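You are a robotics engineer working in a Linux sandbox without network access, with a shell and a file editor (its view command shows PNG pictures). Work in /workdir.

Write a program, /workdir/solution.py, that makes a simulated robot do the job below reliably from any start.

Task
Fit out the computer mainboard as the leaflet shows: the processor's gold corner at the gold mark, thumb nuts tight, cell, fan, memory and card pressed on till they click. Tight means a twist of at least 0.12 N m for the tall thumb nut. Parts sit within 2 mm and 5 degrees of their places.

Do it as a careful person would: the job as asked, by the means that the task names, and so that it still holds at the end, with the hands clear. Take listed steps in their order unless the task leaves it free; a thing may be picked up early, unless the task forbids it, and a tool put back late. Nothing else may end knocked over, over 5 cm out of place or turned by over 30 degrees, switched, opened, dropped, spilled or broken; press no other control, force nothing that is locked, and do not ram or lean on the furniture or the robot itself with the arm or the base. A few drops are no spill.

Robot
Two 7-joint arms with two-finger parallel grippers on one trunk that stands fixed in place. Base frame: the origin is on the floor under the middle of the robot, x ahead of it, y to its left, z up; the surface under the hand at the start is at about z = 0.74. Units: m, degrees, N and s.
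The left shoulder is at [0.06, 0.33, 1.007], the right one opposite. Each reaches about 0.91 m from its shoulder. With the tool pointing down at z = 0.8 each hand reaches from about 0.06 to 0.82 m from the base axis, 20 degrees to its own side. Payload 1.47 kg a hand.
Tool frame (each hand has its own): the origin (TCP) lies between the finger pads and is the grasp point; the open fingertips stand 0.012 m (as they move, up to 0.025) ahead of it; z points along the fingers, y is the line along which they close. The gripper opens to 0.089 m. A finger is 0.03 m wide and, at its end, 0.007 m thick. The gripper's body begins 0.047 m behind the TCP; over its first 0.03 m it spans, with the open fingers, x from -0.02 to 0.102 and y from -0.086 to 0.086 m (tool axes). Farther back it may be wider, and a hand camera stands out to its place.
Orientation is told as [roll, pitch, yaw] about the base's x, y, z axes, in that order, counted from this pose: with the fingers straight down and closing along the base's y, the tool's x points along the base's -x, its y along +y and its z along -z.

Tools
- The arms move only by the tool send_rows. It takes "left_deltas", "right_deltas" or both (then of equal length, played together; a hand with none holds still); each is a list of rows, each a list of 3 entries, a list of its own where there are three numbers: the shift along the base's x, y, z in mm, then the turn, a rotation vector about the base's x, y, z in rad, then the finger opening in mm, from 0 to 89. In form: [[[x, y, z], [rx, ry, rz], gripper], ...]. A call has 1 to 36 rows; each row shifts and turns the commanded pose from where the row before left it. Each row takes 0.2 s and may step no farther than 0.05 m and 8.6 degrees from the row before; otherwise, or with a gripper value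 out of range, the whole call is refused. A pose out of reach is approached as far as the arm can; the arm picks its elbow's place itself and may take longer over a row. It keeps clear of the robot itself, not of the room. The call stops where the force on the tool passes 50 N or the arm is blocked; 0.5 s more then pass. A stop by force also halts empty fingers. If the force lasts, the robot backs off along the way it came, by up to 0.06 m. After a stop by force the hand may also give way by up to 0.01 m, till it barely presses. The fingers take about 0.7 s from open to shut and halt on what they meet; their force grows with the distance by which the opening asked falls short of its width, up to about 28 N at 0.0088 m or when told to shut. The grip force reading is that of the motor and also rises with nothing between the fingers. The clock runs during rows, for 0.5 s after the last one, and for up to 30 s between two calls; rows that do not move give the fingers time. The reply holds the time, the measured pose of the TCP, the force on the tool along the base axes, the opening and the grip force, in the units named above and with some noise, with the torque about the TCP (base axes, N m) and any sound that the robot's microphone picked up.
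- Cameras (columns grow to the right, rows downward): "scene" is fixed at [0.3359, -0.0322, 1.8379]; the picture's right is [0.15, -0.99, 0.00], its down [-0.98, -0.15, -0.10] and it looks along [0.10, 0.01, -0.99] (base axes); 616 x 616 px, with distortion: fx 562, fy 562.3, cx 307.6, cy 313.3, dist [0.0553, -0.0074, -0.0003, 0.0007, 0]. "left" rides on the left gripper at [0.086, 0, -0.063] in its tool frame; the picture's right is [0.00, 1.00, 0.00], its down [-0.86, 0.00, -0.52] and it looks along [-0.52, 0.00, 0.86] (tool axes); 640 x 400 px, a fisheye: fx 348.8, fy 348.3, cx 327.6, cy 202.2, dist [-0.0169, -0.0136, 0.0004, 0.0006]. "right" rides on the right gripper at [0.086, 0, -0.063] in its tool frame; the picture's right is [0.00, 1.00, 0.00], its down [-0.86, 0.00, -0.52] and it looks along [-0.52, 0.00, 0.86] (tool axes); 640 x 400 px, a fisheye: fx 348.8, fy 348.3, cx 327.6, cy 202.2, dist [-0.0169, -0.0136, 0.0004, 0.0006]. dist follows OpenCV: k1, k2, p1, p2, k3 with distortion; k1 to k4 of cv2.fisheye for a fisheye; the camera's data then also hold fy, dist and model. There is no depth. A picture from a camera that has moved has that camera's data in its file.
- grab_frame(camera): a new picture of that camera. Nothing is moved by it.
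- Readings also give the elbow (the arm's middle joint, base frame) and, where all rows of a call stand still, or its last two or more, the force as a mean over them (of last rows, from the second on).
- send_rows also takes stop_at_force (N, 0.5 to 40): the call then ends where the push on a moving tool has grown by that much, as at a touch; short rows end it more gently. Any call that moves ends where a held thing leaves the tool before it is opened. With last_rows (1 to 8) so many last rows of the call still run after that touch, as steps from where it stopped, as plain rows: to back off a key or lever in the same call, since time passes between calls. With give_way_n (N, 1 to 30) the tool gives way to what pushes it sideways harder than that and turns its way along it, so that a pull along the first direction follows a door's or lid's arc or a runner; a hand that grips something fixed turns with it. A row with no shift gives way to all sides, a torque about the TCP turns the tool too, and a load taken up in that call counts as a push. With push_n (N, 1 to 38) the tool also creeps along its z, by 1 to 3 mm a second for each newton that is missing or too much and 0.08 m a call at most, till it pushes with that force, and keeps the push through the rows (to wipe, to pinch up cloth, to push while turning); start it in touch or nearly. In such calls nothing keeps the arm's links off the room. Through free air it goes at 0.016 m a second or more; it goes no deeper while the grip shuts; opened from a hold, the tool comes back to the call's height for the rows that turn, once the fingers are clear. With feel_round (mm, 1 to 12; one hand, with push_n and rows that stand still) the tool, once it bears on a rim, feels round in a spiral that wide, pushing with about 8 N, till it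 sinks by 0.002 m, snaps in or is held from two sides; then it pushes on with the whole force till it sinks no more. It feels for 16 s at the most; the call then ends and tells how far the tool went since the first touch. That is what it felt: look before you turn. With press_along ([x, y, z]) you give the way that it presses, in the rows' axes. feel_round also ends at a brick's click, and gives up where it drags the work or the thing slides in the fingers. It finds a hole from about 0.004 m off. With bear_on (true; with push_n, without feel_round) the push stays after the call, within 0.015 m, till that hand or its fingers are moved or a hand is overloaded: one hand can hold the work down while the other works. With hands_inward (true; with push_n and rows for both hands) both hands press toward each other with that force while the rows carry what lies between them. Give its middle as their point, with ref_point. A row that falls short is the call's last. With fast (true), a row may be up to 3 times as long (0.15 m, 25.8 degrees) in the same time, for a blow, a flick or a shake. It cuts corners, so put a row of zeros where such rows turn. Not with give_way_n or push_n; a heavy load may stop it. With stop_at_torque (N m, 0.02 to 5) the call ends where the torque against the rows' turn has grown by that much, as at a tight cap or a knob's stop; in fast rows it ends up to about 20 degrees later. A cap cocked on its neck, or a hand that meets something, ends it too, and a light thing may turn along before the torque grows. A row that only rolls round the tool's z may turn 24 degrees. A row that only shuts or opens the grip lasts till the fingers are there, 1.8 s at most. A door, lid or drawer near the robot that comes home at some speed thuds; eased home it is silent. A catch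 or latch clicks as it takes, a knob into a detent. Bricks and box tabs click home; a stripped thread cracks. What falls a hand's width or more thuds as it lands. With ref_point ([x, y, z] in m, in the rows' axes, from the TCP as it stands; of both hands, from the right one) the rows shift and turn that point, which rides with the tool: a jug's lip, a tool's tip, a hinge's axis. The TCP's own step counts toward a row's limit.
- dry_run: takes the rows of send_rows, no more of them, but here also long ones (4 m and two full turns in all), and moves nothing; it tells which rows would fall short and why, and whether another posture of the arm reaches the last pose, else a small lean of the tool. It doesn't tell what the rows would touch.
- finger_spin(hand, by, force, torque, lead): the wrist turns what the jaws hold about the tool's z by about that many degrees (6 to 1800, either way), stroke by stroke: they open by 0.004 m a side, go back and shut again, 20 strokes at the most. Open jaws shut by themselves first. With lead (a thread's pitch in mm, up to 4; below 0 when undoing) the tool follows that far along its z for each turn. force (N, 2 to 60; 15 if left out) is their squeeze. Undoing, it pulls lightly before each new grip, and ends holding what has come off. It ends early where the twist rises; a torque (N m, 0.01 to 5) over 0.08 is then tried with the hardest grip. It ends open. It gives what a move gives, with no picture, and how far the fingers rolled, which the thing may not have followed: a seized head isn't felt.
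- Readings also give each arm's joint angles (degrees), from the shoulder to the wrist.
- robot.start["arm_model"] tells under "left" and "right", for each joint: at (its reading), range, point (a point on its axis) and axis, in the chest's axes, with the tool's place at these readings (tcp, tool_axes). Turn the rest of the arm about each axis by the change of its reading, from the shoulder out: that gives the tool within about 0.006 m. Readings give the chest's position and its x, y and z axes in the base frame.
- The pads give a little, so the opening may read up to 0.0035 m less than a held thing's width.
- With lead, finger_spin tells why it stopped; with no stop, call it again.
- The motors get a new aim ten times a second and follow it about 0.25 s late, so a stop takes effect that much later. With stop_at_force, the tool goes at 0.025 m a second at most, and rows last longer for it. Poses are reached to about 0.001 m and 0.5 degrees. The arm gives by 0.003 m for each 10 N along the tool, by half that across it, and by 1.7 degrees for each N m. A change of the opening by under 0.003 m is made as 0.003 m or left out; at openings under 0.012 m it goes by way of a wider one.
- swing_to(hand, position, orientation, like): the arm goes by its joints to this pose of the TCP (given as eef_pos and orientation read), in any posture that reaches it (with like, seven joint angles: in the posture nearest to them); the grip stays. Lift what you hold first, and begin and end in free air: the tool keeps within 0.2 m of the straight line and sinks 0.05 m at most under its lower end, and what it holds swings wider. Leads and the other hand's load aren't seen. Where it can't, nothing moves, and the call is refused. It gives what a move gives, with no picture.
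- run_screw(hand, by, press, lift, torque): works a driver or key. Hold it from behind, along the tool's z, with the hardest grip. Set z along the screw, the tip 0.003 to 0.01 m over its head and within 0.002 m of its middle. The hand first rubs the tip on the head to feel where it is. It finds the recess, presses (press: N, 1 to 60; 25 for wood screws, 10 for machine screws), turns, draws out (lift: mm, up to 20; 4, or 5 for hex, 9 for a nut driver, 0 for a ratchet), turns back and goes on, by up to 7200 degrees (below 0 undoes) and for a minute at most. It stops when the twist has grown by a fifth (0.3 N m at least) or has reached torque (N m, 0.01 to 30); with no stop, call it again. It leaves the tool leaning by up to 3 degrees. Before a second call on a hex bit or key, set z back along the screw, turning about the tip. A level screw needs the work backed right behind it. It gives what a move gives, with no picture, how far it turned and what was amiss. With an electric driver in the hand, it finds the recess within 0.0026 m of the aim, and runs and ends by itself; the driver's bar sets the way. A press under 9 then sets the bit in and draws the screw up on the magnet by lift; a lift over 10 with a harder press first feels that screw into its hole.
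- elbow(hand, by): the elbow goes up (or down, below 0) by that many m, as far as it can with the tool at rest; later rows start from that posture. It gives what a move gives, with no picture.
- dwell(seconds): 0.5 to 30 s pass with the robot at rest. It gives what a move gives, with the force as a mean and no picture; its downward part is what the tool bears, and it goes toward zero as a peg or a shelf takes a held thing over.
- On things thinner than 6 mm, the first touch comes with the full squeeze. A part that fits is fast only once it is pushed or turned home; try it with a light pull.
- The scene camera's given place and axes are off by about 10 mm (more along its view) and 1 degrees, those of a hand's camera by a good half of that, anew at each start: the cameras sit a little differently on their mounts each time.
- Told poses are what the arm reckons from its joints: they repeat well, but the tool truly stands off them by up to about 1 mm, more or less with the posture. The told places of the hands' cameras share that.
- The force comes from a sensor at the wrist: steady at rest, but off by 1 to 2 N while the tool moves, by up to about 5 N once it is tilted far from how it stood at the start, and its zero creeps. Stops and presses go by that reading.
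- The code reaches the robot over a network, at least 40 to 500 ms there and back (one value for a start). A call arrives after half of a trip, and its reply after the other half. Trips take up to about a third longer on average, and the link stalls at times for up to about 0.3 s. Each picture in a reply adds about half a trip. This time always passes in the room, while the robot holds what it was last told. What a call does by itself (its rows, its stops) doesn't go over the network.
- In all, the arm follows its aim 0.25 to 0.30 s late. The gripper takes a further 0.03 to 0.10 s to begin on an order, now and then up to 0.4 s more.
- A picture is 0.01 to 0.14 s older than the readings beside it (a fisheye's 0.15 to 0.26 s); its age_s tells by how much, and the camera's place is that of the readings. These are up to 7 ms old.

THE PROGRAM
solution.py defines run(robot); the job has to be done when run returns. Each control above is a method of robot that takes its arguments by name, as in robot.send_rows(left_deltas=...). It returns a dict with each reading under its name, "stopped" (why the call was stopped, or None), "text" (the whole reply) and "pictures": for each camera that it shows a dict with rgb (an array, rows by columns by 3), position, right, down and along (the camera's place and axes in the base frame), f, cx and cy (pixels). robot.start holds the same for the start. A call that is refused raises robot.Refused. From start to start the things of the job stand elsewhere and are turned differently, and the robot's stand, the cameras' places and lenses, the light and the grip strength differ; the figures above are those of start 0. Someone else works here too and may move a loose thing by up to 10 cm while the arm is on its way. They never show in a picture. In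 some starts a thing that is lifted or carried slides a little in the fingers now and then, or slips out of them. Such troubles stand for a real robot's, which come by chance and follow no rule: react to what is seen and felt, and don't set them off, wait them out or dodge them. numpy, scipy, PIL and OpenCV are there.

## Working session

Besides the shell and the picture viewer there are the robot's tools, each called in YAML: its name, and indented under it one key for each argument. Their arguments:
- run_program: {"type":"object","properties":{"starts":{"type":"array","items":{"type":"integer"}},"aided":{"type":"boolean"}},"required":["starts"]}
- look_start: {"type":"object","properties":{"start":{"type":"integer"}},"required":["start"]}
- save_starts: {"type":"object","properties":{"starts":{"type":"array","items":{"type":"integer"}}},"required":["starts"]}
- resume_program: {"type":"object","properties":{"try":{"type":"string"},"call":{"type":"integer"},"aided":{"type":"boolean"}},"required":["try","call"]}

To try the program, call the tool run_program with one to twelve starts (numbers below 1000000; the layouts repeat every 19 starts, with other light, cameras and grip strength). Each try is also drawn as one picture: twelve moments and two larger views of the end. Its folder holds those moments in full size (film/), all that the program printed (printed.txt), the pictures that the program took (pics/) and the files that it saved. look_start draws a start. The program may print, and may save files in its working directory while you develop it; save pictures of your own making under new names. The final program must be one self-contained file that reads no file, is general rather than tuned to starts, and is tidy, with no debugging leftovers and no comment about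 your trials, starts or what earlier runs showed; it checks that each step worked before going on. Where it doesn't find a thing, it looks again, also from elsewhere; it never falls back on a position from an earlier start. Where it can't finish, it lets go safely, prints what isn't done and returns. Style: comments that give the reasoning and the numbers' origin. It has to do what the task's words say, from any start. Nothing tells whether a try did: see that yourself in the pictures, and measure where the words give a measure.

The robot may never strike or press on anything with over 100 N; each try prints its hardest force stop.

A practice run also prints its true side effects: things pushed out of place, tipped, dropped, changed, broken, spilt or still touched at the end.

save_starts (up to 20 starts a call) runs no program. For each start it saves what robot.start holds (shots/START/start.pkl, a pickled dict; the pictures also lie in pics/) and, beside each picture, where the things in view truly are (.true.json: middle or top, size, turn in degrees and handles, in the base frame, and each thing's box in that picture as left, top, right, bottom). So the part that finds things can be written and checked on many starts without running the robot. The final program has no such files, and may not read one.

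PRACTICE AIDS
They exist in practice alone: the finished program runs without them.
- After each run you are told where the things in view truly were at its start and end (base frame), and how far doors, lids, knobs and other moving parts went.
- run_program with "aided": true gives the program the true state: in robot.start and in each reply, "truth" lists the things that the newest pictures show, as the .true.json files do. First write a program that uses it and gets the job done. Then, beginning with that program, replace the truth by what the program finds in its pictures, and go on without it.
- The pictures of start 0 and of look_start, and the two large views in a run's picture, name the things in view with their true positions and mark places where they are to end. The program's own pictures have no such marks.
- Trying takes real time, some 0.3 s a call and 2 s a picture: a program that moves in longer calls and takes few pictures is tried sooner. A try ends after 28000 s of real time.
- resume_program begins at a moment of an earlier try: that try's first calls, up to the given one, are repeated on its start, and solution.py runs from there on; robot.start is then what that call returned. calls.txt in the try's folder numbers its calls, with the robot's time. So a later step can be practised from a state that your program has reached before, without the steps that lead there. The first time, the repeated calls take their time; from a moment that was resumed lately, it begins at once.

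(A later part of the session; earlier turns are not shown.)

```bash
cd /workdir; cat src/50_search.py src/60_grips.py src/70_plan.py
```

```text
# ---------------------------------------------------------------------------
# Finding things
# ---------------------------------------------------------------------------


class Rest:
    """A way for a thing to lie. The pose counts from the support under the thing's middle, and
    it may be turned by any of the yaws. A thing that can be propped up tilts by about the wobble."""

    def __init__(self, pose=np.eye(4), yaws=(0, 360), wobble=0.3):
        self.pose, self.yaws, self.wobble = pose, yaws, wobble


ROUND = (0, 1)


class Kind:
    """What one sort of thing looks like. It is sought where its hue (weights and least value)
    or, without one, any edge shows densely within the window (mm). The slack (mm) sets how
    finely. A turn by the symmetry about its z leaves it as it was; round things get 15 degrees."""

    def __init__(self, name, shape, rests, symmetry, slack, window, hue=None, density=0.1):
        self.name, self.shape, self.rests, self.slack = name, shape, rests, slack
        self.window, self.hue, self.density = window, hue, density
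        self.turns = np.array([turn(z=angle) for angle in range(0, 360, symmetry)])
        corners = np.concatenate(shape.boxes)
        self.middle = (corners.min(0) + corners.max(0)) / 2
        edges = apply(rests[0].pose, shape.pieces[:, 0])
        self.radius, self.height = max(norm(edges[:, :2], axis=1)), np.median(edges[:, 2])

    def aligned(self, pose, like):
        """Of the poses that look the same as this one, the nearest to the other."""
        return max(pose @ self.turns, key=lambda turned: np.sum(turned[:3, :3] * like[:3, :3]))


class Thing:
    def __init__(self, kind, pose, rest=None, counts=(0, 0)):
        self.kind, self.pose, self.rest = kind, pose, rest or kind.rests[0]
        visible, matching = counts
        self.share, self.evidence = matching / max(visible, 1), matching - BY_CHANCE * visible

    @property
    def middle(self):
        return apply(self.pose, self.kind.middle)

    @property
    def solids(self):
        return solids(self.pose, self.kind.shape.boxes)

    def overlaps(self, others):
        return bool(others) and gaps(self.solids, np.concatenate([other.solids for other in others]), 0).min() < -2.5


BY_CHANCE = 0.33  # the share of a wrong outline that may meet edges all the same
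NUT_LYING = shift(z=7.5) @ turn(y=83.6) @ shift(z=-22.5)  # on its tip and the rim of its knob
CARD_FACE_UP = shift(0, 31, 1.5) @ turn(x=90)
CARD_FACE_DOWN = shift(0, -31, 10.7) @ turn(y=4.8) @ turn(x=-90)  # on its bracket and its cooler

MAINBOARD = Kind('mainboard', BOARD, [Rest(shift(z=TRAY))], 360, 5, 60, (GREEN, 0.1))
LEAFLET = Kind('leaflet', leaflet_shape(), [Rest(LEAFLET_LEAN, (-15, 15))], 360, 5, 30)
PEG_MAT = Kind('peg mat', peg_mat_shape(), [Rest()], 360, 8, 60, (-GOLD, -0.08), 0.4)
CLIP_MAT = Kind('clip mat', clip_mat_shape(), [Rest(yaws=(0, 180))], 180, 8, 60, (-GOLD, -0.08), 0.4)
MATS = PEG_MAT, CLIP_MAT
PROCESSOR = Kind('processor', processor_shape(), [Rest()], 360, 2.5, 45, (GREEN, 0.12))
CELL = Kind('cell', cell_shape(), [Rest(yaws=ROUND)], 15, 1.5, 24, density=0.2)
SPACER = Kind('spacer', spacer_shape(), [Rest(yaws=ROUND)], 15, 1.3, 12, density=0.3)
SINK = Kind('heat sink', sink_shape(), [Rest(yaws=(0, 180))], 180, 3, 50, density=0.45)
NUT = Kind('thumb nut', nut_shape(), [Rest(NUT_LYING, wobble=6), Rest(yaws=ROUND, wobble=2)], 15, 2.3, 18, density=0.3)
FAN = Kind('fan', fan_shape(), [Rest(yaws=(0, 90))], 90, 3, 25, (BLUE, 0.25))
STICK = Kind('memory stick', stick_shape(), [Rest(wobble=3)], 360, 3, 25, (RED, 0.5))
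CARD = Kind('card', card_shape(), [Rest(CARD_FACE_UP, wobble=5), Rest(CARD_FACE_DOWN, wobble=5)], 360, 3.5, 35, (BLUE, 0.25))


SIDEWAYS = 240  # farther to the side of a camera, things are too small and too much hidden


def promising(kind, view, centre, radius, z):
    """The places round the centre where this picture may show the middle of such a thing."""
    pitch, eye = 1.5 * kind.slack, view.pose[:2, 3]
    if norm(centre - eye) > radius + SIDEWAYS:
        return np.zeros((0, 2))
    low = np.maximum(centre - radius, eye - SIDEWAYS) - kind.window
    high = np.minimum(centre + radius, eye + SIDEWAYS) + kind.window
    grid = lattice(low[0], high[0], low[1], high[1], pitch)
    colours, shown = view.plan(at_height(grid, z + kind.height))
    level = colours.mean(-1) + 20
    if kind.hue is None:
        cue = norm(cv2.morphologyEx(colours, cv2.MORPH_GRADIENT, np.ones((3, 3))), axis=-1) > 0.2 * level
    else:
        cue = colours @ kind.hue[0] > kind.hue[1] * level
    cue &= cv2.erode(np.uint8(shown), np.ones((3, 3))) > 0
    window = int(kind.window / pitch) | 1
    dense = cv2.blur(np.float32(cue), (window, window)) > kind.density
    return grid[(dense | (radius < 15)) & shown & (norm(grid - centre, axis=-1) <= radius) & (norm(grid - eye, axis=-1) <= SIDEWAYS)]


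def guesses(kind, view, places, floor):
    """Rough poses of such a thing at some of these places, each with its score."""
    tiles = np.floor(places / np.clip(1.8 * kind.radius, 15, 100))
    for tile in np.unique(tiles, axis=0):
        here = places[(tiles == tile).all(1)]
        middle = here.mean(0)
        support = shift(*middle, floor(middle))
        for rest in kind.rests:
            for yaw in np.arange(*rest.yaws, np.degrees(1.7 * kind.slack / kind.radius)):
                pose = support @ turn(z=yaw) @ rest.pose
                scores = sweep(kind.shape, view, pose, here - middle, kind.slack)
                yield scores.max(), Thing(kind, shift(*(here[scores.argmax()] - middle)) @ pose, rest)


def fitted_to(views, guess, floor):
    """The thing whose edges fit these pictures best, near the guess, or None."""
    kind, rest = guess.kind, guess.rest
    pose = guess.pose @ inv(rest.pose)
    foot = place_of(pose)
    eyes = sorted((v for v in views if v.shows(apply(inv(v.pose), foot), fingers=False)),
                  key=lambda view: norm(place_of(view.pose) - foot))[:3]
    if not eyes:
        return None
    # The guess slides along the line of sight onto the support that is really under it.
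    sight = foot - place_of(eyes[0].pose)
    pose = shift(*sight * (floor(foot) - foot[2]) / sight[2]) @ pose
    lift = 0.6 + 0.4 * rest.wobble
    pose, _ = refine(kind.shape, eyes, pose @ rest.pose, [8, 8, lift, rest.wobble, rest.wobble, 10],
                     (int(4 + 2 * kind.slack), 5, 3, 2))
    visible, matching = np.sum([matches(view, kind.shape, inv(view.pose) @ pose) for view in eyes], 0)
    # A few edges match anywhere, so at least two thirds of one whole outline are asked for.
    visible = max(visible, 0.67 * len(kind.shape.seen_from(apply(inv(pose), place_of(eyes[0].pose)))))
    return Thing(kind, pose, rest, (visible, matching)) if matching > BY_CHANCE * visible else None


def search(kind, views, floor, known, centre, radius):
    """The best match of this kind round the centre, clear of the known things, or None."""
    taken = [thing for thing in known if thing.kind not in MATS or kind in MATS]
    views = [view.without(taken) for view in views]
    rough = []
    for view in views:
        rough += guesses(kind, view, promising(kind, view, centre[:2], radius, floor(centre)), floor)
    tried = []
    for _, guess in sorted(rough, key=lambda scored: -scored[0])[:200]:
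        if len(tried) < 10 and not any(alike(guess, other) for other in tried) and not guess.overlaps(taken):
            tried.append(guess)

    def best(candidates):
        fits = (fitted_to(views, guess, floor) for guess in candidates)
        return max((fit for fit in fits if fit and not fit.overlaps(taken)), key=lambda fit: fit.evidence, default=None)

    # A fit can catch on a highlight or a shadow, so it is begun again from all round.
    found = best(tried)
    if found:
        nudges = 0.8 * kind.slack * circle(0, 0, 1, 6)
        found = best([found] + [Thing(kind, shift(*nudge) @ found.pose, found.rest) for nudge in nudges]) or found
    return found


def alike(a, b):
    return a.rest is b.rest and norm(a.middle - b.middle) < 3 * a.kind.slack and apart(a.pose, b.pose)[1] < 20


# ---------------------------------------------------------------------------
# Ways to hold the parts
# ---------------------------------------------------------------------------


def gripper(opening, width=None):
    """The hand as boxes in the tool's frame, for all openings between these two."""
    width = opening if width is None else width
    tip, inner, outer = max(tip_z(opening), tip_z(width)), width / 2, opening / 2
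    finger = [box(-16, 16, inner, outer + 7, tip - 6, tip), box(-16, 16, inner, outer + 14, tip - 48, tip - 6),
              box(-20, 20, inner, outer + 45, -65, -25)]
    body = [box(-20, 20, -52, 52, -65, -47), box(-38, 38, -52, 52, -130, -65), box(30, 106, -22, 22, -130, -47),
            box(-45, 45, -45, 45, -290, -130)]
    return finger + [opposite(b) for b in finger] + body


# What a grip is good for: fitting the part, offering it to the other hand, or only shifting it.
FIT, OFFER, SHIFT = range(3)


class Grip:
    """The tool's pose in a part's frame. The jaws come in open by the play beyond the part's
    width. With feel, the fingertips go down till they touch, as there is little to take."""

    def __init__(self, pose, width, play, use, cost, feel):
        self.pose, self.width, self.play, self.use, self.cost, self.feel = pose, width, play, use, cost, feel
        self.open, self.release = width + play, width + min(play, 7)
        self.shut = max(width - 10, 0)  # 8.8 mm short of the width gives the full force


def pinches(frame, yaws, leans, width, rise, play=12, use=FIT, cost=0.0, feel=False):
    """Grips from above the frame, with the lowest corner of the pads at the height of its origin.
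    Leaning lengthens the arm's reach, but the pads then overlap the part, which rises above their
    corner, only in a wedge. That wedge's centre is put over the origin."""
    for yaw, lean in itertools.product(yaws, leans):
        ahead = np.clip(rise / 3 / np.tan(np.radians(lean + 1e-3)), 4, 15)
        pose = frame @ turn(z=yaw) @ shift(x=-ahead) @ hand(0, lean) @ shift(15, 0, -tip_z(width))
        yield Grip(pose, width, play, use, cost + lean / 8, feel)


LEANS = 0, 8, 16, 24, 32, 40
ALONG_X, ALONG_Y, ALL_ROUND = (0, 180), (90, 270), (0, 90, 180, 270)
NUT_SIDE, CARD_FACE, CARD_BACK = turn(y=-90), turn(x=-90), turn(x=90)
GRIPS = {
    # By its lid, with the fingertips on the green rim, so that they stay clear of the socket.
    PROCESSOR: [*pinches(shift(z=1.7), ALL_ROUND, LEANS[:3], 30.2, 2.7, play=4, feel=True)],
    CELL: [*pinches(shift(z=0.5), [0], LEANS[:2], 20, 2.7)],
    SPACER: [*pinches(shift(z=5), [0], LEANS, 12, 7), *pinches(shift(z=8), [0], LEANS[:2], 12, 4, play=6, cost=4)],
    SINK: [*pinches(shift(z=16), (0, 90), LEANS[:4], 55.5, 17, play=14)],
    # The knob is taken above the heat sink's pins. A lying nut is taken by its shaft, or failing
    # that by its knob or end to end, to be laid down at a better place.
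    NUT: [*pinches(shift(z=35.5), [0], LEANS[:4], 17.7, 9.5, play=8.5),
          *pinches(shift(z=10) @ NUT_SIDE @ shift(z=-3.8), ALONG_X, LEANS, 9.8, 8.7, 16, OFFER, feel=True),
          *pinches(shift(z=16) @ NUT_SIDE @ shift(z=-3.8), ALONG_X, LEANS, 9.8, 8.7, 12, OFFER, 1, feel=True),
          *pinches(shift(z=39) @ NUT_SIDE @ shift(z=-4), ALONG_X, LEANS, 17.7, 12, 12, SHIFT),
          *pinches(shift(z=22.5) @ NUT_SIDE @ shift(z=-2.5), ALONG_Y, LEANS, 45, 7, 14, SHIFT)],
    FAN: [*pinches(shift(z=3), [0], LEANS[:4], 55.8, 12, play=16)],
    # Only the thin ends of the fingers fit between two sticks on the board.
    STICK: [*pinches(shift(z=25), ALONG_Y, LEANS[:4], 6.8, 8.5, play=14),
            *pinches(shift(z=28), ALONG_Y, LEANS[:4], 6.8, 5.5, play=14, cost=0.5)],
    # The card is fitted by its cooler and picked up by its port or, face down, by its edges.
    CARD: [*pinches(shift(8.3, 3.85, 35), ALONG_X, LEANS[:3], 9.3, 13, play=16),
           *pinches(shift(-47.6, 2.8, 30.6) @ CARD_FACE, ALONG_Y, LEANS[:4], 19.4, 11, 12, OFFER),
           *pinches(shift(-39, 4, 30.6) @ CARD_FACE, ALONG_X, LEANS[:1], 17.1, 9, 12, OFFER, 2),
           *pinches(shift(8.3, 3, 34.2) @ CARD_FACE, ALONG_X, LEANS[:4], 27.9, 5.5, 12, SHIFT),
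           *pinches(shift(8.3, 3.2, 34.2) @ CARD_FACE, ALONG_Y, LEANS[:4], 35.8, 5.3, 10, SHIFT),
           *pinches(shift(-38, 4.5, 26.2) @ CARD_BACK, ALONG_X, LEANS[:1], 52.4, 5, 14, OFFER)],
}


# ---------------------------------------------------------------------------
# What is where, and how a part gets to its place
# ---------------------------------------------------------------------------

HOVER = 45.0  # from this high over a grip, the camera sees the part past the fingertips


class Scene:
    def __init__(self):
        self.table = TABLE_Z
        self.board = None
        self.things = []  # all that lies about
        self.mounted = []  # the kind of each fitted part, and its pose on the board

    def fitted(self):
        return [Thing(kind, self.board @ place) for kind, place in self.mounted]

    def known(self, but=None):
        return [Thing(MAINBOARD, self.board), *self.fitted(), *(thing for thing in self.things if thing is not but)]

    def solids(self, but=None):
        table = solids(shift(z=self.table), [box(-2000, 2000, -2000, 2000, -1000, 0)])
        return np.concatenate([table, *(thing.solids for thing in self.known(but))])

    def floor(self, place):
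        """The height of the table, mat or pedestal at this place. Pegs and clips carry nothing."""
        z = self.table
        for mat in (thing for thing in self.things if thing.kind in MATS):
            x, y, _ = apply(inv(mat.pose), [*place[:2], self.table])
            for low, high in mat.kind.shape.boxes:
                if min((high - low)[:2]) > 11 and low[0] - 2 < x < high[0] + 2 and low[1] - 2 < y < high[1] + 2:
                    z = max(z, self.table + high[2])
        return z


def effort(arm, tools, boxes, obstacles):
    """How awkward each of these tool poses is for work from above; infinite where impossible."""
    cost = np.full(len(tools), np.inf)
    upright = np.flatnonzero((tools[:, 2, 2] < -0.65) & (np.abs(tools[:, 2, 1]) < 0.25))
    if not len(upright):
        return cost
    tools = tools[upright]
    # The arm also has to come in from above, and to have some reach left for corrections.
    above = tools.copy()
    above[:, :3, 3] += 6 * unit((tools[:, :3, 3] - arm.chain.shoulder) * [1, 1, 0]) + HOVER * UP
    joints = arm.chain.solve([tools, above]).reshape(2, -1, 7)
    stretched = np.maximum(40 - joints[..., 3].min(0), 0) / 15
    wound_up = np.maximum(np.abs(joints[0, :, 6]) - 100, 0) / 50
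    room = gaps(solids(tools, boxes), obstacles, 6).min(1)
    tight = np.where(room.min(1) < 0, np.inf, np.sum((6 - room) ** 2, 1) / 10)
    cost[upright] = np.nan_to_num(stretched + wound_up + tight + 15 * np.abs(tools[:, 2, 1]), nan=np.inf, posinf=np.inf)
    return cost


def choices(arms, kind, poses, grips, obstacles, releasing=False):
    """For each arm and grip that can do it, the least effort to hold a part at one of these
    poses, and that pose, turned by whichever of the part's symmetries suits."""
    poses = (np.array(poses)[:, None] @ kind.turns).reshape(-1, 4, 4)
    best = {}
    for arm, grip in itertools.product(arms, grips):
        cost = effort(arm, poses @ grip.pose, gripper(grip.release if releasing else grip.open, grip.width), obstacles)
        if np.isfinite(cost.min()):
            best[arm, grip] = cost.min() + grip.cost, poses[cost.argmin()]
    return best


def meeting(giver, offer, taker, hold, kind, obstacles):
    """The effort of the easiest hand-over, and the part's pose at it as the giver's grip and as
    the taker's counts it. The tools lean equally to both sides, each towards its own arm."""
    holds = kind.turns @ hold.pose
    between = gaps(solids(holds, gripper(hold.open, hold.width)), solids(offer.pose, gripper(offer.open, offer.width)), 10)
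    room = between.min((1, 2))
    best = np.inf, None, None
    if room.max() < 2:
        return best
    own, other = offer.pose[:3, 2], holds[:, :3, 2]
    down, across = unit(own + other), unit(own - other) * (1 if giver.name == 'right' else -1)
    upright = np.tile(np.eye(4), (len(holds), 1, 1))
    upright[:, :3, :3] = np.stack([np.cross(across, -down), across, -down], 1)
    upright[:, :3, 3] = -np.einsum('nij,nj->ni', upright[:, :3, :3], (holds[:, :3, 3] + place_of(offer.pose)) / 2)
    # Before the board's near edge both arms reach well, and nothing would fall on the board.
    for extra, (x, z, yaw) in enumerate(itertools.product((420, 470), (850, 900), (0, 25, -25))):
        poses = shift(x, 0, z) @ turn(z=yaw) @ upright
        cost = np.where(room < 2, np.inf, (10 - room) / 4 + extra / 10)
        for arm, tools, grip in (giver, poses @ offer.pose, offer), (taker, poses @ holds, hold):
            joints = arm.chain.solve([tools, tools @ shift(z=-80)]).reshape(2, -1, 7)
            cost += np.nan_to_num(np.maximum(np.abs(joints[..., 6]).max(0) - 100, 0) / 50, nan=np.inf)
            cost[gaps(solids(tools, gripper(grip.open)), obstacles).min((1, 2)) < 20] = np.inf
        if cost.min() < best[0]:
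            best = cost.min(), poses[cost.argmin()], poses[cost.argmin()] @ kind.turns[cost.argmin()]
        if best[0] < (10 - room.max()) / 4 + 1:
            break
    return best


class Plan:
    """A part is taken at the start by an arm with a grip, perhaps handed over, and put down at
    the goal: its place on the board if the plan is final, else a better place on the table."""

    def __init__(self, cost, arm, grip, start, goal, handover=None, final=True):
        self.cost, self.arm, self.grip, self.start, self.goal = cost, arm, grip, start, goal
        self.handover, self.final = handover, final


def direct_plan(kind, takes, puts, obstacles):
    """The easiest plan that joins one of the ways to take a part to one of those to fit it."""
    best = Plan(np.inf, *[None] * 4)
    for (arm, grip), (cost, start) in sorted(takes.items(), key=lambda item: item[1][0]):
        for (other, hold), (more, goal) in sorted(puts.items(), key=lambda item: item[1][0]):
            if cost + more >= best.cost:
                break
            if other is arm and hold is grip:
                best = Plan(cost + more, arm, grip, start, goal)
            elif other is not arm and grip.use == OFFER:
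                passing, given, taken = meeting(arm, grip, other, hold, kind, obstacles)
                if cost + more + passing < best.cost:
                    best = Plan(cost + more + passing, arm, grip, start, goal, (other, hold, given, taken))
    return best


def free_spots(scene, but):
    """Places on the table within easy reach of both arms, those with the most room first."""
    spots = at_height(lattice(340, 560, -240, 240, 20).reshape(-1, 2), scene.table)
    probes = solids([shift(*spot) for spot in spots], [box(-1, 1, -1, 1, 1, 3)])
    room = gaps(probes, scene.solids(but)[1:], 90).min((1, 2))
    return spots[np.argsort(norm(spots[:, :2] - (440, 0), axis=1) / 20 - room)]


DETOUR = 8.0  # the effort that putting a part down and taking it anew is worth


def plan_for(scene, arms, thing, places):
    """The easiest plan to get this part to one of these places on the board, or None."""
    kind, obstacles = thing.kind, scene.solids(but=thing)
    grips = GRIPS[kind]
    takes = choices(arms, kind, [thing.pose], grips, obstacles)
    puts = choices(arms, kind, scene.board @ places, [grip for grip in grips if grip.use == FIT], obstacles, True)
    best = direct_plan(kind, takes, puts, obstacles)
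    if kind is not STICK:  # it wouldn't stand on the table
        spot = shift(*free_spots(scene, thing)[0])
        for (arm, grip), (cost, start) in sorted(takes.items(), key=lambda item: item[1][0])[:3]:
            if cost + DETOUR >= best.cost:
                break
            # The part keeps the side up that it has.
            lying = spot @ thing.rest.pose @ inv(thing.pose) @ start
            for yaw in range(0, 360, 45):
                goal = spot @ turn(z=yaw) @ inv(spot) @ lying
                down = effort(arm, np.array([shift(z=0.5) @ goal @ grip.pose]), gripper(grip.open, grip.width), obstacles)[0]
                if cost + down + DETOUR < best.cost:
                    onward = direct_plan(kind, choices(arms, kind, [goal], grips, obstacles), puts, obstacles)
                    if cost + down + onward.cost + DETOUR < best.cost:
                        best = Plan(cost + down + onward.cost + DETOUR, arm, grip, start, goal, final=False)
    return best if np.isfinite(best.cost) else None
```

```bash
cd /workdir; cat solution.py; echo ------; cat dev.py; echo ------; cat rec.py; echo -----; cat exp.py; echo -----; cat k8.py; echo -----; cat k16.py; cat lg; ls runs | head -80
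```

```text
import sys; sys.path.insert(0,'/workdir')
from exp import *
def run(robot):
    t0=time.time()
    r,L,R,V=begin(robot)
    log('wall',time.strftime('%H:%M:%S'))
    pickle.dump({k:v for k,v in robot.start.items()},open('start.pkl','wb'))
    park={'left':at([330,380,980],0),'right':at([330,-320,980],0)}
    known={}
    def note():
        for t in r.truth or []:
            L_=known.setdefault(t['name'],[])
            if not any(norm(np.subtract(t['centre'],u['centre']))<.01 for u in L_): L_.append(t)
    note()
    L.jaws=R.jaws=20
    for a,o in ((L,R),(R,L)):
        o.swing(park[o.name]); side=1 if a is L else -1
        a.swing(overhead(560,side*40+30,1080)); a.set_jaws(20); v=a.look('overview'); note()
        B=board_in(v); log('board',None if B is None else ps(B))
        S=[(v.tool,inv(v.pose)@B)]; used=[v]; a.camera.mount,B=hand_and_eye(S,levelled(B))
        p=apply(B,[0,0,95])-[25,0,0]; b=bearing(a,p)
        for i,y in enumerate((45,130,-45,-130)):
            T=at(p,b+y)
            if np.isnan(a.chain.solve(T)).any(): log('unreachable'); continue
            a.swing(T); a.send(a.still(1)); v=a.look('cal'); P=board_near(v,B,24); log('  near',None if P is None else (place_of(P)-place_of(B)).round(1))
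            if P is None: continue
            S.append((v.tool,inv(v.pose)@P)); used.append(v); a.camera.mount,B=hand_and_eye(S,B)
        B,s=polish(a.camera,used,B,3); log('cal',a.name,ps(B),s,place_of(inv(STATED_MOUNT)@a.camera.mount))
        for x,y in ([(740,100),(780,380),(600,380),(430,400),(400,100)] if a is L else [(760,-280),(580,-280),(410,-200)]):
            a.swing(overhead(x,y,1000)); a.send(a.still(1)); a.look('survey'); note()
        pickle.dump((a.camera.mount,B),open('cal_%s.pkl'%a.name,'wb'))
    log('survey done',time.time()-t0)
    R.swing(park['right'])
    for a in (L,R):
        for name in (['processor','coin cell','nylon spacer','tall thumb nut'] if a is L else ['finned heat sink','square fan','memory stick','network card']):
            for t in list(known.get(name,[]))[:4]:
                p=np.array(t['centre'])*1000; p[2]=t['foot_top_z'][1]*1000+62; p[0]=min(p[0],780)
                if p[1]<-380: p[1]=-380
                for lean in (10,25,40):
                    T=at(p,bearing(a,p),lean)@shift(x=-10)
                    if not np.isnan(a.chain.solve([T,shift(z=max(0,870-T[2,3]))@T])).any() and apply(T,[106,0,-47])[0]<790+(apply(T,[106,0,-47])[2]-740)*.55: break
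                else: log('skip',name); continue
                if a.pose[2,3]<850: a.move(shift(z=870-a.pose[2,3])@a.pose)
                a.swing(shift(z=max(0,870-T[2,3]))@T); a.move(T); a.look(name)
        a.move(shift(z=60)@a.pose); a.swing(park[a.name])
    log('done',time.time()-t0,time.strftime('%H:%M:%S'))
------
import glob,pickle,sys,copy,time
src=''.join(open(f).read() for f in sorted(glob.glob('/workdir/src/*.py')))
open('/workdir/main.py','w').write(src)
sys.path.insert(0,'/workdir')
from main import *
import main
from PIL import Image
np.set_printoptions(precision=2,suppress=True,linewidth=170)
def save(path,im): Image.fromarray(np.ascontiguousarray(np.clip(im,0,255).astype(np.uint8))).save(path)
def tile(ims,cols):
    h=max(i.shape[0] for i in ims); w=max(i.shape[1] for i in ims)
    W=np.zeros((h*((len(ims)+cols-1)//cols),w*cols,3),np.uint8)
    for j,i in enumerate(ims):
        if i.ndim==2: i=np.dstack([i]*3)
        W[(j//cols)*h:(j//cols)*h+i.shape[0],(j%cols)*w:(j%cols)*w+i.shape[1]]=np.clip(i,0,255)
    return W
def draw(view,items,scale=2,crop=None,size=None,label=''):
    """items: (shape,pose) in base frame; green=match, red=miss"""
    pts=[];res=[]
    for shape,pose in items:
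        pieces,px,nr=view.outline(shape,inv(view.pose)@pose)
        if not len(pieces): continue
        off,st=view.edges_near(pieces,px,nr,2); ok=np.clip(st/CLEAR_EDGE-0.5,0,1)*np.clip(2-1.4*np.abs(off),0,1)>0.5
        res.append((px,nr,ok)); pts.append(px)
    x0,y0,x1,y1=0,0,640,400
    if crop is not None and pts:
        P=np.vstack(pts); c=(P.min(0)+P.max(0))/2; h=max((P.max(0)-P.min(0)).max()/2+crop,20)
        x0,y0,x1,y1=int(c[0]-h),int(c[1]-h),int(c[0]-h)+int(2*h),int(c[1]-h)+int(2*h)
    if size: scale=size/(x1-x0)
    M=np.array([[scale,0,-x0*scale],[0,scale,-y0*scale]],float)
    im=cv2.warpAffine(view.raw,M,(int((x1-x0)*scale),int((y1-y0)*scale)),flags=cv2.INTER_CUBIC)
    for px,nr,ok in res:
        for p,n,o in zip(px,nr,ok):
            q=(p-[x0,y0])*scale; t=n[::-1]*[1,-1]*1.5
            cv2.line(im,tuple(np.int32((q-t)*16)),tuple(np.int32((q+t)*16)),(0,255,0) if o else (255,0,255),1,cv2.LINE_AA,4)
    cv2.putText(im,label,(3,14),0,0.45,(255,255,0))
    return im
from scipy.optimize import least_squares
def fitdims(make,p0,vp,reaches=(4,3,2,2),sig=2.0,fixed=()):
    """make(p)->Shape with constant piece count; vp: list of (view, pose)"""
    p=np.array(p0,float); p0=p.copy(); n0=len(make(p).pieces)
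    for reach in reaches:
        S=make(p); base=S.pieces[:,0].copy(); J=[]
        for i in range(len(p)):
            for e in (0.01,-0.01):
                q=p.copy(); q[i]+=e; T=make(q)
                if len(T.pieces)==len(base): break
            J.append((T.pieces[:,0]-base)/e)
        J=np.array(J); key={tuple(pc.ravel()):i for i,pc in enumerate(S.pieces)}
        F=[]
        for v,pose in vp:
            rel=inv(v.pose)@pose; pc,px,nr=v.outline(S,rel)
            if not len(pc): continue
            off,st=v.edges_near(pc,px,nr,reach); ok=st>CLEAR_EDGE; idx=np.array([key[tuple(a.ravel())] for a in pc])[ok]
            F.append((v,rel,idx,(px+off[:,None]*nr)[ok],nr[ok]))
        def f(d):
            P=base+np.einsum('i,inj->nj',d,J)
            return np.concatenate([np.sum((v.pixels(apply(rel,P[idx]))-e)*nr,1) for v,rel,idx,e,nr in F]+[(p+d-p0)/np.where(np.isin(np.arange(len(p)),fixed),0.001,sig)*0.3])
        r=least_squares(f,np.zeros(len(p)),loss='cauchy',f_scale=0.4); p=p+r.x
    return p,np.median(np.abs(r.fun)),len(r.fun)
def ortho(view,pose,x0,x1,y0,y1,res=0.25,grid=10,label=''):
    """plane z=0 of pose; x right, y up"""
    u,w=np.meshgrid(np.arange(x0,x1,res),np.arange(y1,y0,-res))
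    P=apply(inv(view.pose)@pose,np.stack([u,w,0*u],-1)); px=view.pixels(P).astype(np.float32)
    im=cv2.remap(view.raw,px[...,0],px[...,1],cv2.INTER_CUBIC)
    if grid:
        for x in np.arange(np.ceil(x0/grid)*grid,x1,grid):
            for y in np.arange(np.ceil(y0/grid)*grid,y1,grid):
                c=(int(round((x-x0)/res)),int(round((y1-y)/res))); cv2.drawMarker(im,c,(255,0,255) if x and y else (0,255,255),cv2.MARKER_CROSS,4)
    cv2.putText(im,label,(3,14),0,0.45,(255,255,0))
    return im
def zsweep(views,pose,x,y,r,z0,z1,dz=0.2):
    best=[]
    for z in np.arange(z0,z1,dz):
        ps=[ortho(v,pose@shift(z=z),x-r,x+r,y-r,y+r,0.3,0).astype(float) for v in views]
        ps=[p-p.mean((0,1)) for p in ps]; ps=np.array([p.ravel()/norm(p) for p in ps]); n=len(ps)
        best.append((round(((ps@ps.T).sum()-n)/(n*n-n),2),round(z,1)))
    m=max(b[0] for b in best)
    return m,round(np.mean([b[1] for b in best if b[0]==m]),1)
------
import pickle,numpy as np,time
def log(*a):
    with open('log.txt','a') as f: print(*a,file=f)
class Rec:
    """logs the calls of a development run"""
    def __init__(s,robot):
        s.r=robot; s.Refused=robot.Refused; s.start=dict(robot.start); s.n=0; s.pics=0; s.truth=robot.start.get('truth')
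        if 'arm_model' not in s.start:
            st=pickle.load(open('/workdir/shots/0/start.pkl','rb')); s.start['arm_model']=st['arm_model']; log('no arm model')
    def __getattr__(s,k):
        f=getattr(s.r,k)
        def call(**kw):
            s.n+=1; t=time.time()
            try: r=f(**kw)
            except s.Refused as e: log('#%d'%s.n,k,'REFUSED',e); raise
            if r.get('truth'): s.truth=r['truth']
            if k=='grab_frame': log('#%d'%s.n,'pic',kw['camera']); return r
            n=kw.get('hand') or ('left' if 'left_deltas' in kw else 'right'); rows=kw.get(n+'_deltas')
            arg={a:b for a,b in kw.items() if 'deltas' not in a and a not in('hand','position','orientation','like')}
            what='%d rows %s %.0fdeg g%.1f'%(len(rows),np.round(np.sum([x[0] for x in rows],0),1),np.degrees(np.linalg.norm(np.sum([x[1] for x in rows],0))),rows[-1][2]) if rows else ''
            extra=[l for l in r['text'].split('\n') if l and not l.startswith(('left_','right_','chest','clock','stops so','left joints','right joints'))]
            extra=[l.replace('the force on the tool changed by as much as was asked','FORCE').split('; the commanded pose')[0] for l in extra]
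            if n+'_eef_pos' in r:
                log('#%d t=%.0f'%(s.n,r['clock']),n[0].upper(),k[:5],what,arg or '','->',np.round(np.array(r[n+'_eef_pos'])*1000,1).tolist(),r[n+'_orientation'],'F',r[n+'_ft_force'],'T',r[n+'_wrist_torque'],'o%.1f'%(r[n+'_opening']*1000),r[n+'_finger_force'],'q',np.round(r[n+'_joint angles']).astype(int).tolist(),extra or '','(%.1fs)'%(time.time()-t))
            else: log('#%d'%s.n,k,extra)
            return r
        return call
-----
from dev import *
from rec import *
import os
class X: pass
def begin(robot,cal=None):
    r=Rec(robot); L,R=Arm(r,'left'),Arm(r,'right')
    views=[]
    for a in (L,R):
        if cal: a.camera.mount=pickle.load(open(cal,'rb'))[a.name][0]
        def look(tag='',a=a):
            v=Arm.look(a); v.tag=tag; v.hand=a.name; v.truth=r.truth; pickle.dump(v,open('view%03d.pkl'%len(views),'wb')); views.append(v); return v
        a.look=look
    return r,L,R,views
def load(run):
    d=glob.glob('/workdir/runs/%03d_*'%run)[0]
    return [pickle.load(open(f,'rb')) for f in sorted(glob.glob(d+'/view*.pkl'))]
def bearing(a,p):
    d=np.array(p[:2])-a.chain.shoulder[:2]; return np.degrees(np.arctan2(d[1],d[0]))
def at(p,yaw,lean=0): return shift(*p)@hand(yaw,lean)
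def orbit(a,p,yaws,h=60,tag='',lean=0):
    b=bearing(a,p)
    for i,y in enumerate(yaws):
        T=at([p[0],p[1],p[2]+h],b+y,lean)
        if i==0: a.swing(T); a.move(T)
        else: a.move(T)
        a.look(tag)
SH={'processor':processor_shape(),'coin cell':cell_shape(),'nylon spacer':spacer_shape(),'finned heat sink':sink_shape(),'square fan':fan_shape(),'tall thumb nut':nut_shape(),'memory stick':stick_shape(),'network card':card_shape()}
def ps(p): return '%s yaw %.1f tilt %.1f'%(place_of(p).round(1),yaw_of(p),tilt_of(p))
def travel(a,T,z=900):
    "up, swing, down"
    if a.pose[2,3]<z-15: a.move(shift(z=z-a.pose[2,3])@a.pose)
    a.swing(shift(z=max(0,z-T[2,3]))@T); a.move(T)
def fit(a,shape,pose,spread,tag='',reaches=(14,8,5,3,2)):
    v=a.look(tag); p,s=refine(shape,[v],pose,spread,reaches); log('  fit',tag,ps(p),'share %.2f'%s,'moved',(place_of(p)-place_of(pose)).round(1)); return p,v
def board(a,B,tag='board'): return fit(a,BOARD,B,[5,5,.3,0.02,0.02,3],tag)
def truth(r,name):
    for t in r.truth or []:
        if t['name']==name: log('  truth',{k:t[k] for k in t if k not in('size','box')})
def grasp(p,yaw,width,lean=0,depth=0):
    "fingertips reach depth beyond p"
    return shift(*p)@hand(yaw,lean)@shift(z=depth-tip_z(width))
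def inhand(a,shape,H,v,spread=(1.5,.2,.5,.5,2,.5)):
    x,c=adjust([(v,shape,lambda x:inv(v.camera.mount)@shift(*place_of(H))@step(x)@shift(*-place_of(H))@H)],spread,(6,4,3,2))
    log('  in hand',x.round(2),c); return shift(*place_of(H))@step(x)@shift(*-place_of(H))@H
def find_nut(v,c):
    best=max((refine(SH['tall thumb nut'],[v],shift(*c)@turn(z=d)@turn(y=83.6)@shift(z=-22.5),[4,4,1,3,3,15],(14,8,5,3,2))[::-1] for d in range(0,360,20)),key=lambda a:a[0])
    log('  nut',ps(best[1]),'share %.2f'%best[0]); return best[1]
def nut_dir(N): return np.degrees(np.arctan2(N[1,2],N[0,2]))
-----
from data import *
NAMES={'processor':PROCESSOR,'coin cell':CELL,'nylon spacer':SPACER,'finned heat sink':SINK,'tall thumb nut':NUT,'square fan':FAN,'memory stick':STICK,'network card':CARD}
QUICK=os.environ.get('Q')
def balance(V,B):
    for n in('left','right'):
        W=[v for v in V if v.hand==n and v.tag in('cal','overview')]; rim=apply(B,at_height(np.array([p for t in np.arange(-90,91,6.) for p in((t,102),(t,-102),(102,t),(-102,t))]),-9.0))
        c=np.median(np.vstack([v.colours(rim) for v in W]),0); W[0].camera.balance=np.float32(c.mean()/c*[.98,.99,1.03])
def go(s,until=None):
    V,B,st=data(s); balance(V,B); S=[v for v in V if v.tag=='survey' and (s!=9 or 1)]; K=truths(V[:18])
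    things=[Thing(MAINBOARD,B)]; mats=[]
    def floor(p):
        z=740.4
        for m in mats:
            q=apply(inv(m.pose),[p[0],p[1],0])
            for b in m.kind.shape.boxes:
                if (b[1]-b[0])[:2].min()>11 and (q[:2]>b[0,:2]-2).all() and (q[:2]<b[1,:2]+2).all(): z=max(z,m.pose[2,3]+b[1,2])
        return z
    out=[]; T=time.time()
    for kind,n in ((LEAFLET,1),(PEG_MAT,1),(CLIP_MAT,1),(STICK,2),(CARD,1),(FAN,1),(SINK,1),(PROCESSOR,1),(NUT,4),(CELL,1),(SPACER,4)):
        if until and any(k.endswith(until) and NAMES[k] is kind for k in NAMES): return V,S,things,mats,floor,K
        if kind is NUT and not QUICK: pickle.dump([(t.kind.name,t.pose) for t in things+mats],open('/tmp/known%d.pkl'%s,'wb'))
        if QUICK and kind not in (NUT,CELL,SPACER):
            if kind is LEAFLET:
                KS={k.name:k for k in vars(main).values() if isinstance(k,Kind)}; A=[Thing(KS[n],p) for n,p in pickle.load(open('/tmp/known%d.pkl'%s,'rb'))]
                things[:]=[t for t in A if t.kind not in MATS]; mats[:]=[t for t in A if t.kind in MATS]
            continue
        t0=time.time(); name=[k for k in NAMES if NAMES[k] is kind]; txt=''
        peg=[m for m in mats if m.kind is PEG_MAT]
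        for i in range(n):
            for c,r in ([(place_of(B)+[190,0,0],200)] if kind is LEAFLET else [(place_of(peg[0].pose),r) for r in {CELL:(110,300),NUT:(270,400),SPACER:(280,450),PROCESSOR:(120,300)}[kind]] if kind in(CELL,NUT,SPACER,PROCESSOR) else [(place_of(B),700)]):
                t=search(kind,S,floor,things+mats,c,r)
                if t and t.evidence>8: break
            if not t: txt+=' none'; continue
            if name: txt+=' %.0f/%.0f'%(t.evidence,min(norm(np.multiply(u['centre'],1000)[:2]-t.middle[:2]) for u in K[name[0]]))+('*' if t.rest is not kind.rests[0] else '')
            else: txt+=' %.0f'%t.evidence
            (mats if 'mat' in kind.name else things).append(t)
        out.append('%s%s (%.0fs)'%(kind.name[:5],txt,time.time()-t0))
    print(s,'; '.join(out),flush=True)
    return V,S,things,mats
if __name__=='__main__':
    for s in map(int,sys.argv[1:]): go(s)
-----
# offline plans for all layouts
from k8 import *
import k8
class FakeRobot: pass
PLACES={PROCESSOR:[shift(*SOCKET,3.1)],CELL:[shift(*HOLDER,2.7)],SPACER:[shift(*p,3) for p in STUDS],SINK:[shift(*SOCKET,7.4)],NUT:[shift(*p,13.7) for p in STUDS],FAN:[shift(*SOCKET,41)],STICK:[shift(x,21.4,1) for x in MEMORY_SLOTS],CARD:[shift(-22,CARD_SLOT,0.7)]}
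KS={k.name:k for k in vars(main).values() if isinstance(k,Kind)}
def scene_of(s):
    f='/tmp/scene%d.pkl'%s
    if not os.path.exists(f):
        V,S,things,mats=go(s); pickle.dump([(t.kind.name,t.pose,t.kind.rests.index(t.rest)) for t in things+mats],open(f,'wb'))
    sc=Scene(); sc.table=740.4; A=[Thing(KS[n],p,KS[n].rests[r]) for n,p,r in pickle.load(open(f,'rb'))]
    sc.board=A[0].pose; sc.things=A[1:]
    r=FakeRobot(); r.start=pickle.load(open(rundir(s)+'/start.pkl','rb'))
    return sc,(Arm(r,'left'),Arm(r,'right'))
def gname(kind,g): return 'g%d'%GRIPS[kind].index(g)+'^%.0f'%np.degrees(np.arcsin(min(abs(g.pose[:3,2])[abs(g.pose[:3,2])>1e-3].min() if (abs(g.pose[:3,2])>1e-3).sum()>1 else 0,1)))
def pname(kind,p): return 'NONE' if p is None else '%s%s%s%s %.1f'%(p.arm.name[0].upper(),gname(kind,p.grip),'>'+gname(kind,p.handover[1]) if p.handover else '','' if p.final else '>STAGE',p.cost)
if __name__=='__main__':
  for s in map(int,sys.argv[1:]):
    sc,arms=scene_of(s); o=[]; T=time.time()
    for kind,places in PLACES.items():
        places=list(places); txt=kind.name[-4:]
        for t in [t for t in sc.things if t.kind is kind]:
            p=plan_for(sc,arms,t,np.array(places)); txt+=' '+pname(kind,p)
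            if p and not p.final:
                t.pose=p.goal; p=plan_for(sc,arms,t,np.array(places)); txt+='+'+pname(kind,p)
            i=0 if not p else int(np.argmin([norm(place_of(sc.board@q)-place_of(p.goal)) for q in places]))
            sc.mounted.append((kind,places.pop(i))); sc.things.remove(t); txt+=','
        o.append(txt)
    print(s,' '.join(o),'(%.0fs)'%(time.time()-T),flush=True)
#!/bin/bash
# lg run [from] [to]
f=$(ls -d /workdir/runs/$(printf %03d $1)_*)/log.txt
grep -v '^#[0-9]* pic' $f | sed -e 's/send_ //; s/ rows / /; s/, /,/g; s/([0-9.]*s)$//; s/ t=[0-9]*//; s/stop_at_force/F/; s/ 0deg//' | sed -e "${NOQ:-s/ q \[[^]]*\]//}" | cut -c1-${W:-260} | sed -n "${2:-1},${3:-\$}p"
002_start5
003_start0
004_start0
005_start0
006_start0
007_start0
008_start0
009_start0
010_start0
011_start0
012_start0
013_start0
014_start0
015_start0
016_start0
017_start0
018_start1
018_start14
018_start3
018_start5
019_start1
019_start2
019_start3
019_start4
019_start5
019_start6
019_start7
019_start8
019_start9
020_start0
020_start10
020_start11
020_start12
020_start13
020_start14
020_start15
020_start16
020_start17
020_start18
020_start4
```

View /workdir/start0/pics/000_scene.png

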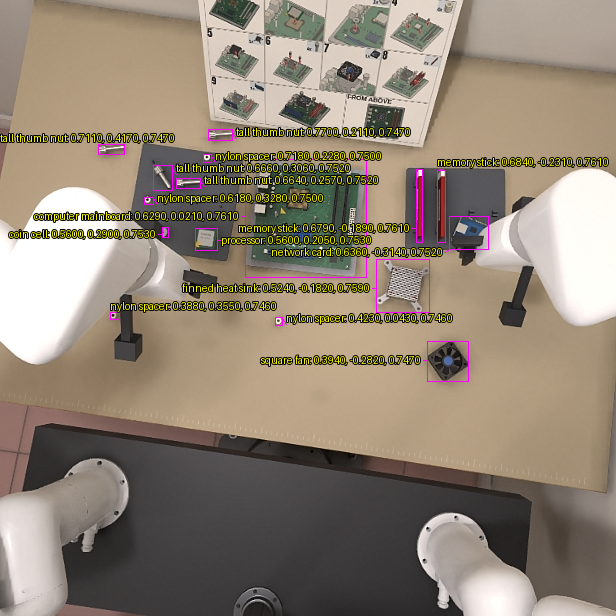

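```bash
cd /workdir; ls runs/013_start0 | head -30; for r in 10 11 12 13 14 15 16 17; do echo "== $r"; wc -l runs/0${r}_start0/log.txt; done; ls runs/017_start0; cat data.py
```

```text
calls.txt
film
film.png
log.txt
pics
printed.txt
solution.py
view000.pkl
view001.pkl
view002.pkl
view003.pkl
view004.pkl
view005.pkl
view006.pkl
view007.pkl
view008.pkl
view009.pkl
view010.pkl
view011.pkl
view012.pkl
view013.pkl
view014.pkl
view015.pkl
== 10
156 runs/010_start0/log.txt
== 11
77 runs/011_start0/log.txt
== 12
80 runs/012_start0/log.txt
== 13
149 runs/013_start0/log.txt
== 14
108 runs/014_start0/log.txt
== 15
79 runs/015_start0/log.txt
== 16
44 runs/016_start0/log.txt
== 17
42 runs/017_start0/log.txt
calls.txt
film
film.png
log.txt
pics
printed.txt
solution.py
view000.pkl
view001.pkl
view002.pkl
view003.pkl
view004.pkl
view005.pkl
view006.pkl
view007.pkl
view008.pkl
view009.pkl
from exp import *
def rundir(s): return '/workdir/runs/%03d_start%d'%(19 if s in (1,2,3,5,6,7,8,9) else 20,s)
def data(s):
    d=rundir(s); V=[pickle.load(open(f,'rb')) for f in sorted(glob.glob(d+'/view*.pkl'))]
    cams={}
    for n in('left','right'):
        c=Camera(); c.mount,B=pickle.load(open(d+'/cal_%s.pkl'%n,'rb')); cams[n]=c
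        if n=='left': BL=B
    for v in V: v.camera=cams[v.hand]; v.original=v; v.blank=np.zeros((400,640),np.uint8)
    return V,BL,pickle.load(open(d+'/start.pkl','rb'))
def truths(V,st=None):
    known={}
    for tr in ([st.get('truth')] if st else [])+[v.truth for v in V]:
        for t in tr or []:
            L=known.setdefault(t['name'],[])
            if not any(norm(np.subtract(t['centre'],u['centre']))<.01 for u in L): L.append(t)
    return known
def mosaic(V,z=742,res=1.0,x0=280,x1=960,y0=-560,y1=620):
    g=lattice(x0,x1,y0,y1,res)[::-1,::-1]; out=np.zeros(g.shape[:2]+(3,)); best=np.full(g.shape[:2],1e9)
    for v in V:
        c,sh=v.plan(at_height(g,float(z))); d=norm(g-v.pose[:2,3],axis=-1); m=sh&(d<best); out[m]=c[m]; best[m]=d[m]
    return out
```

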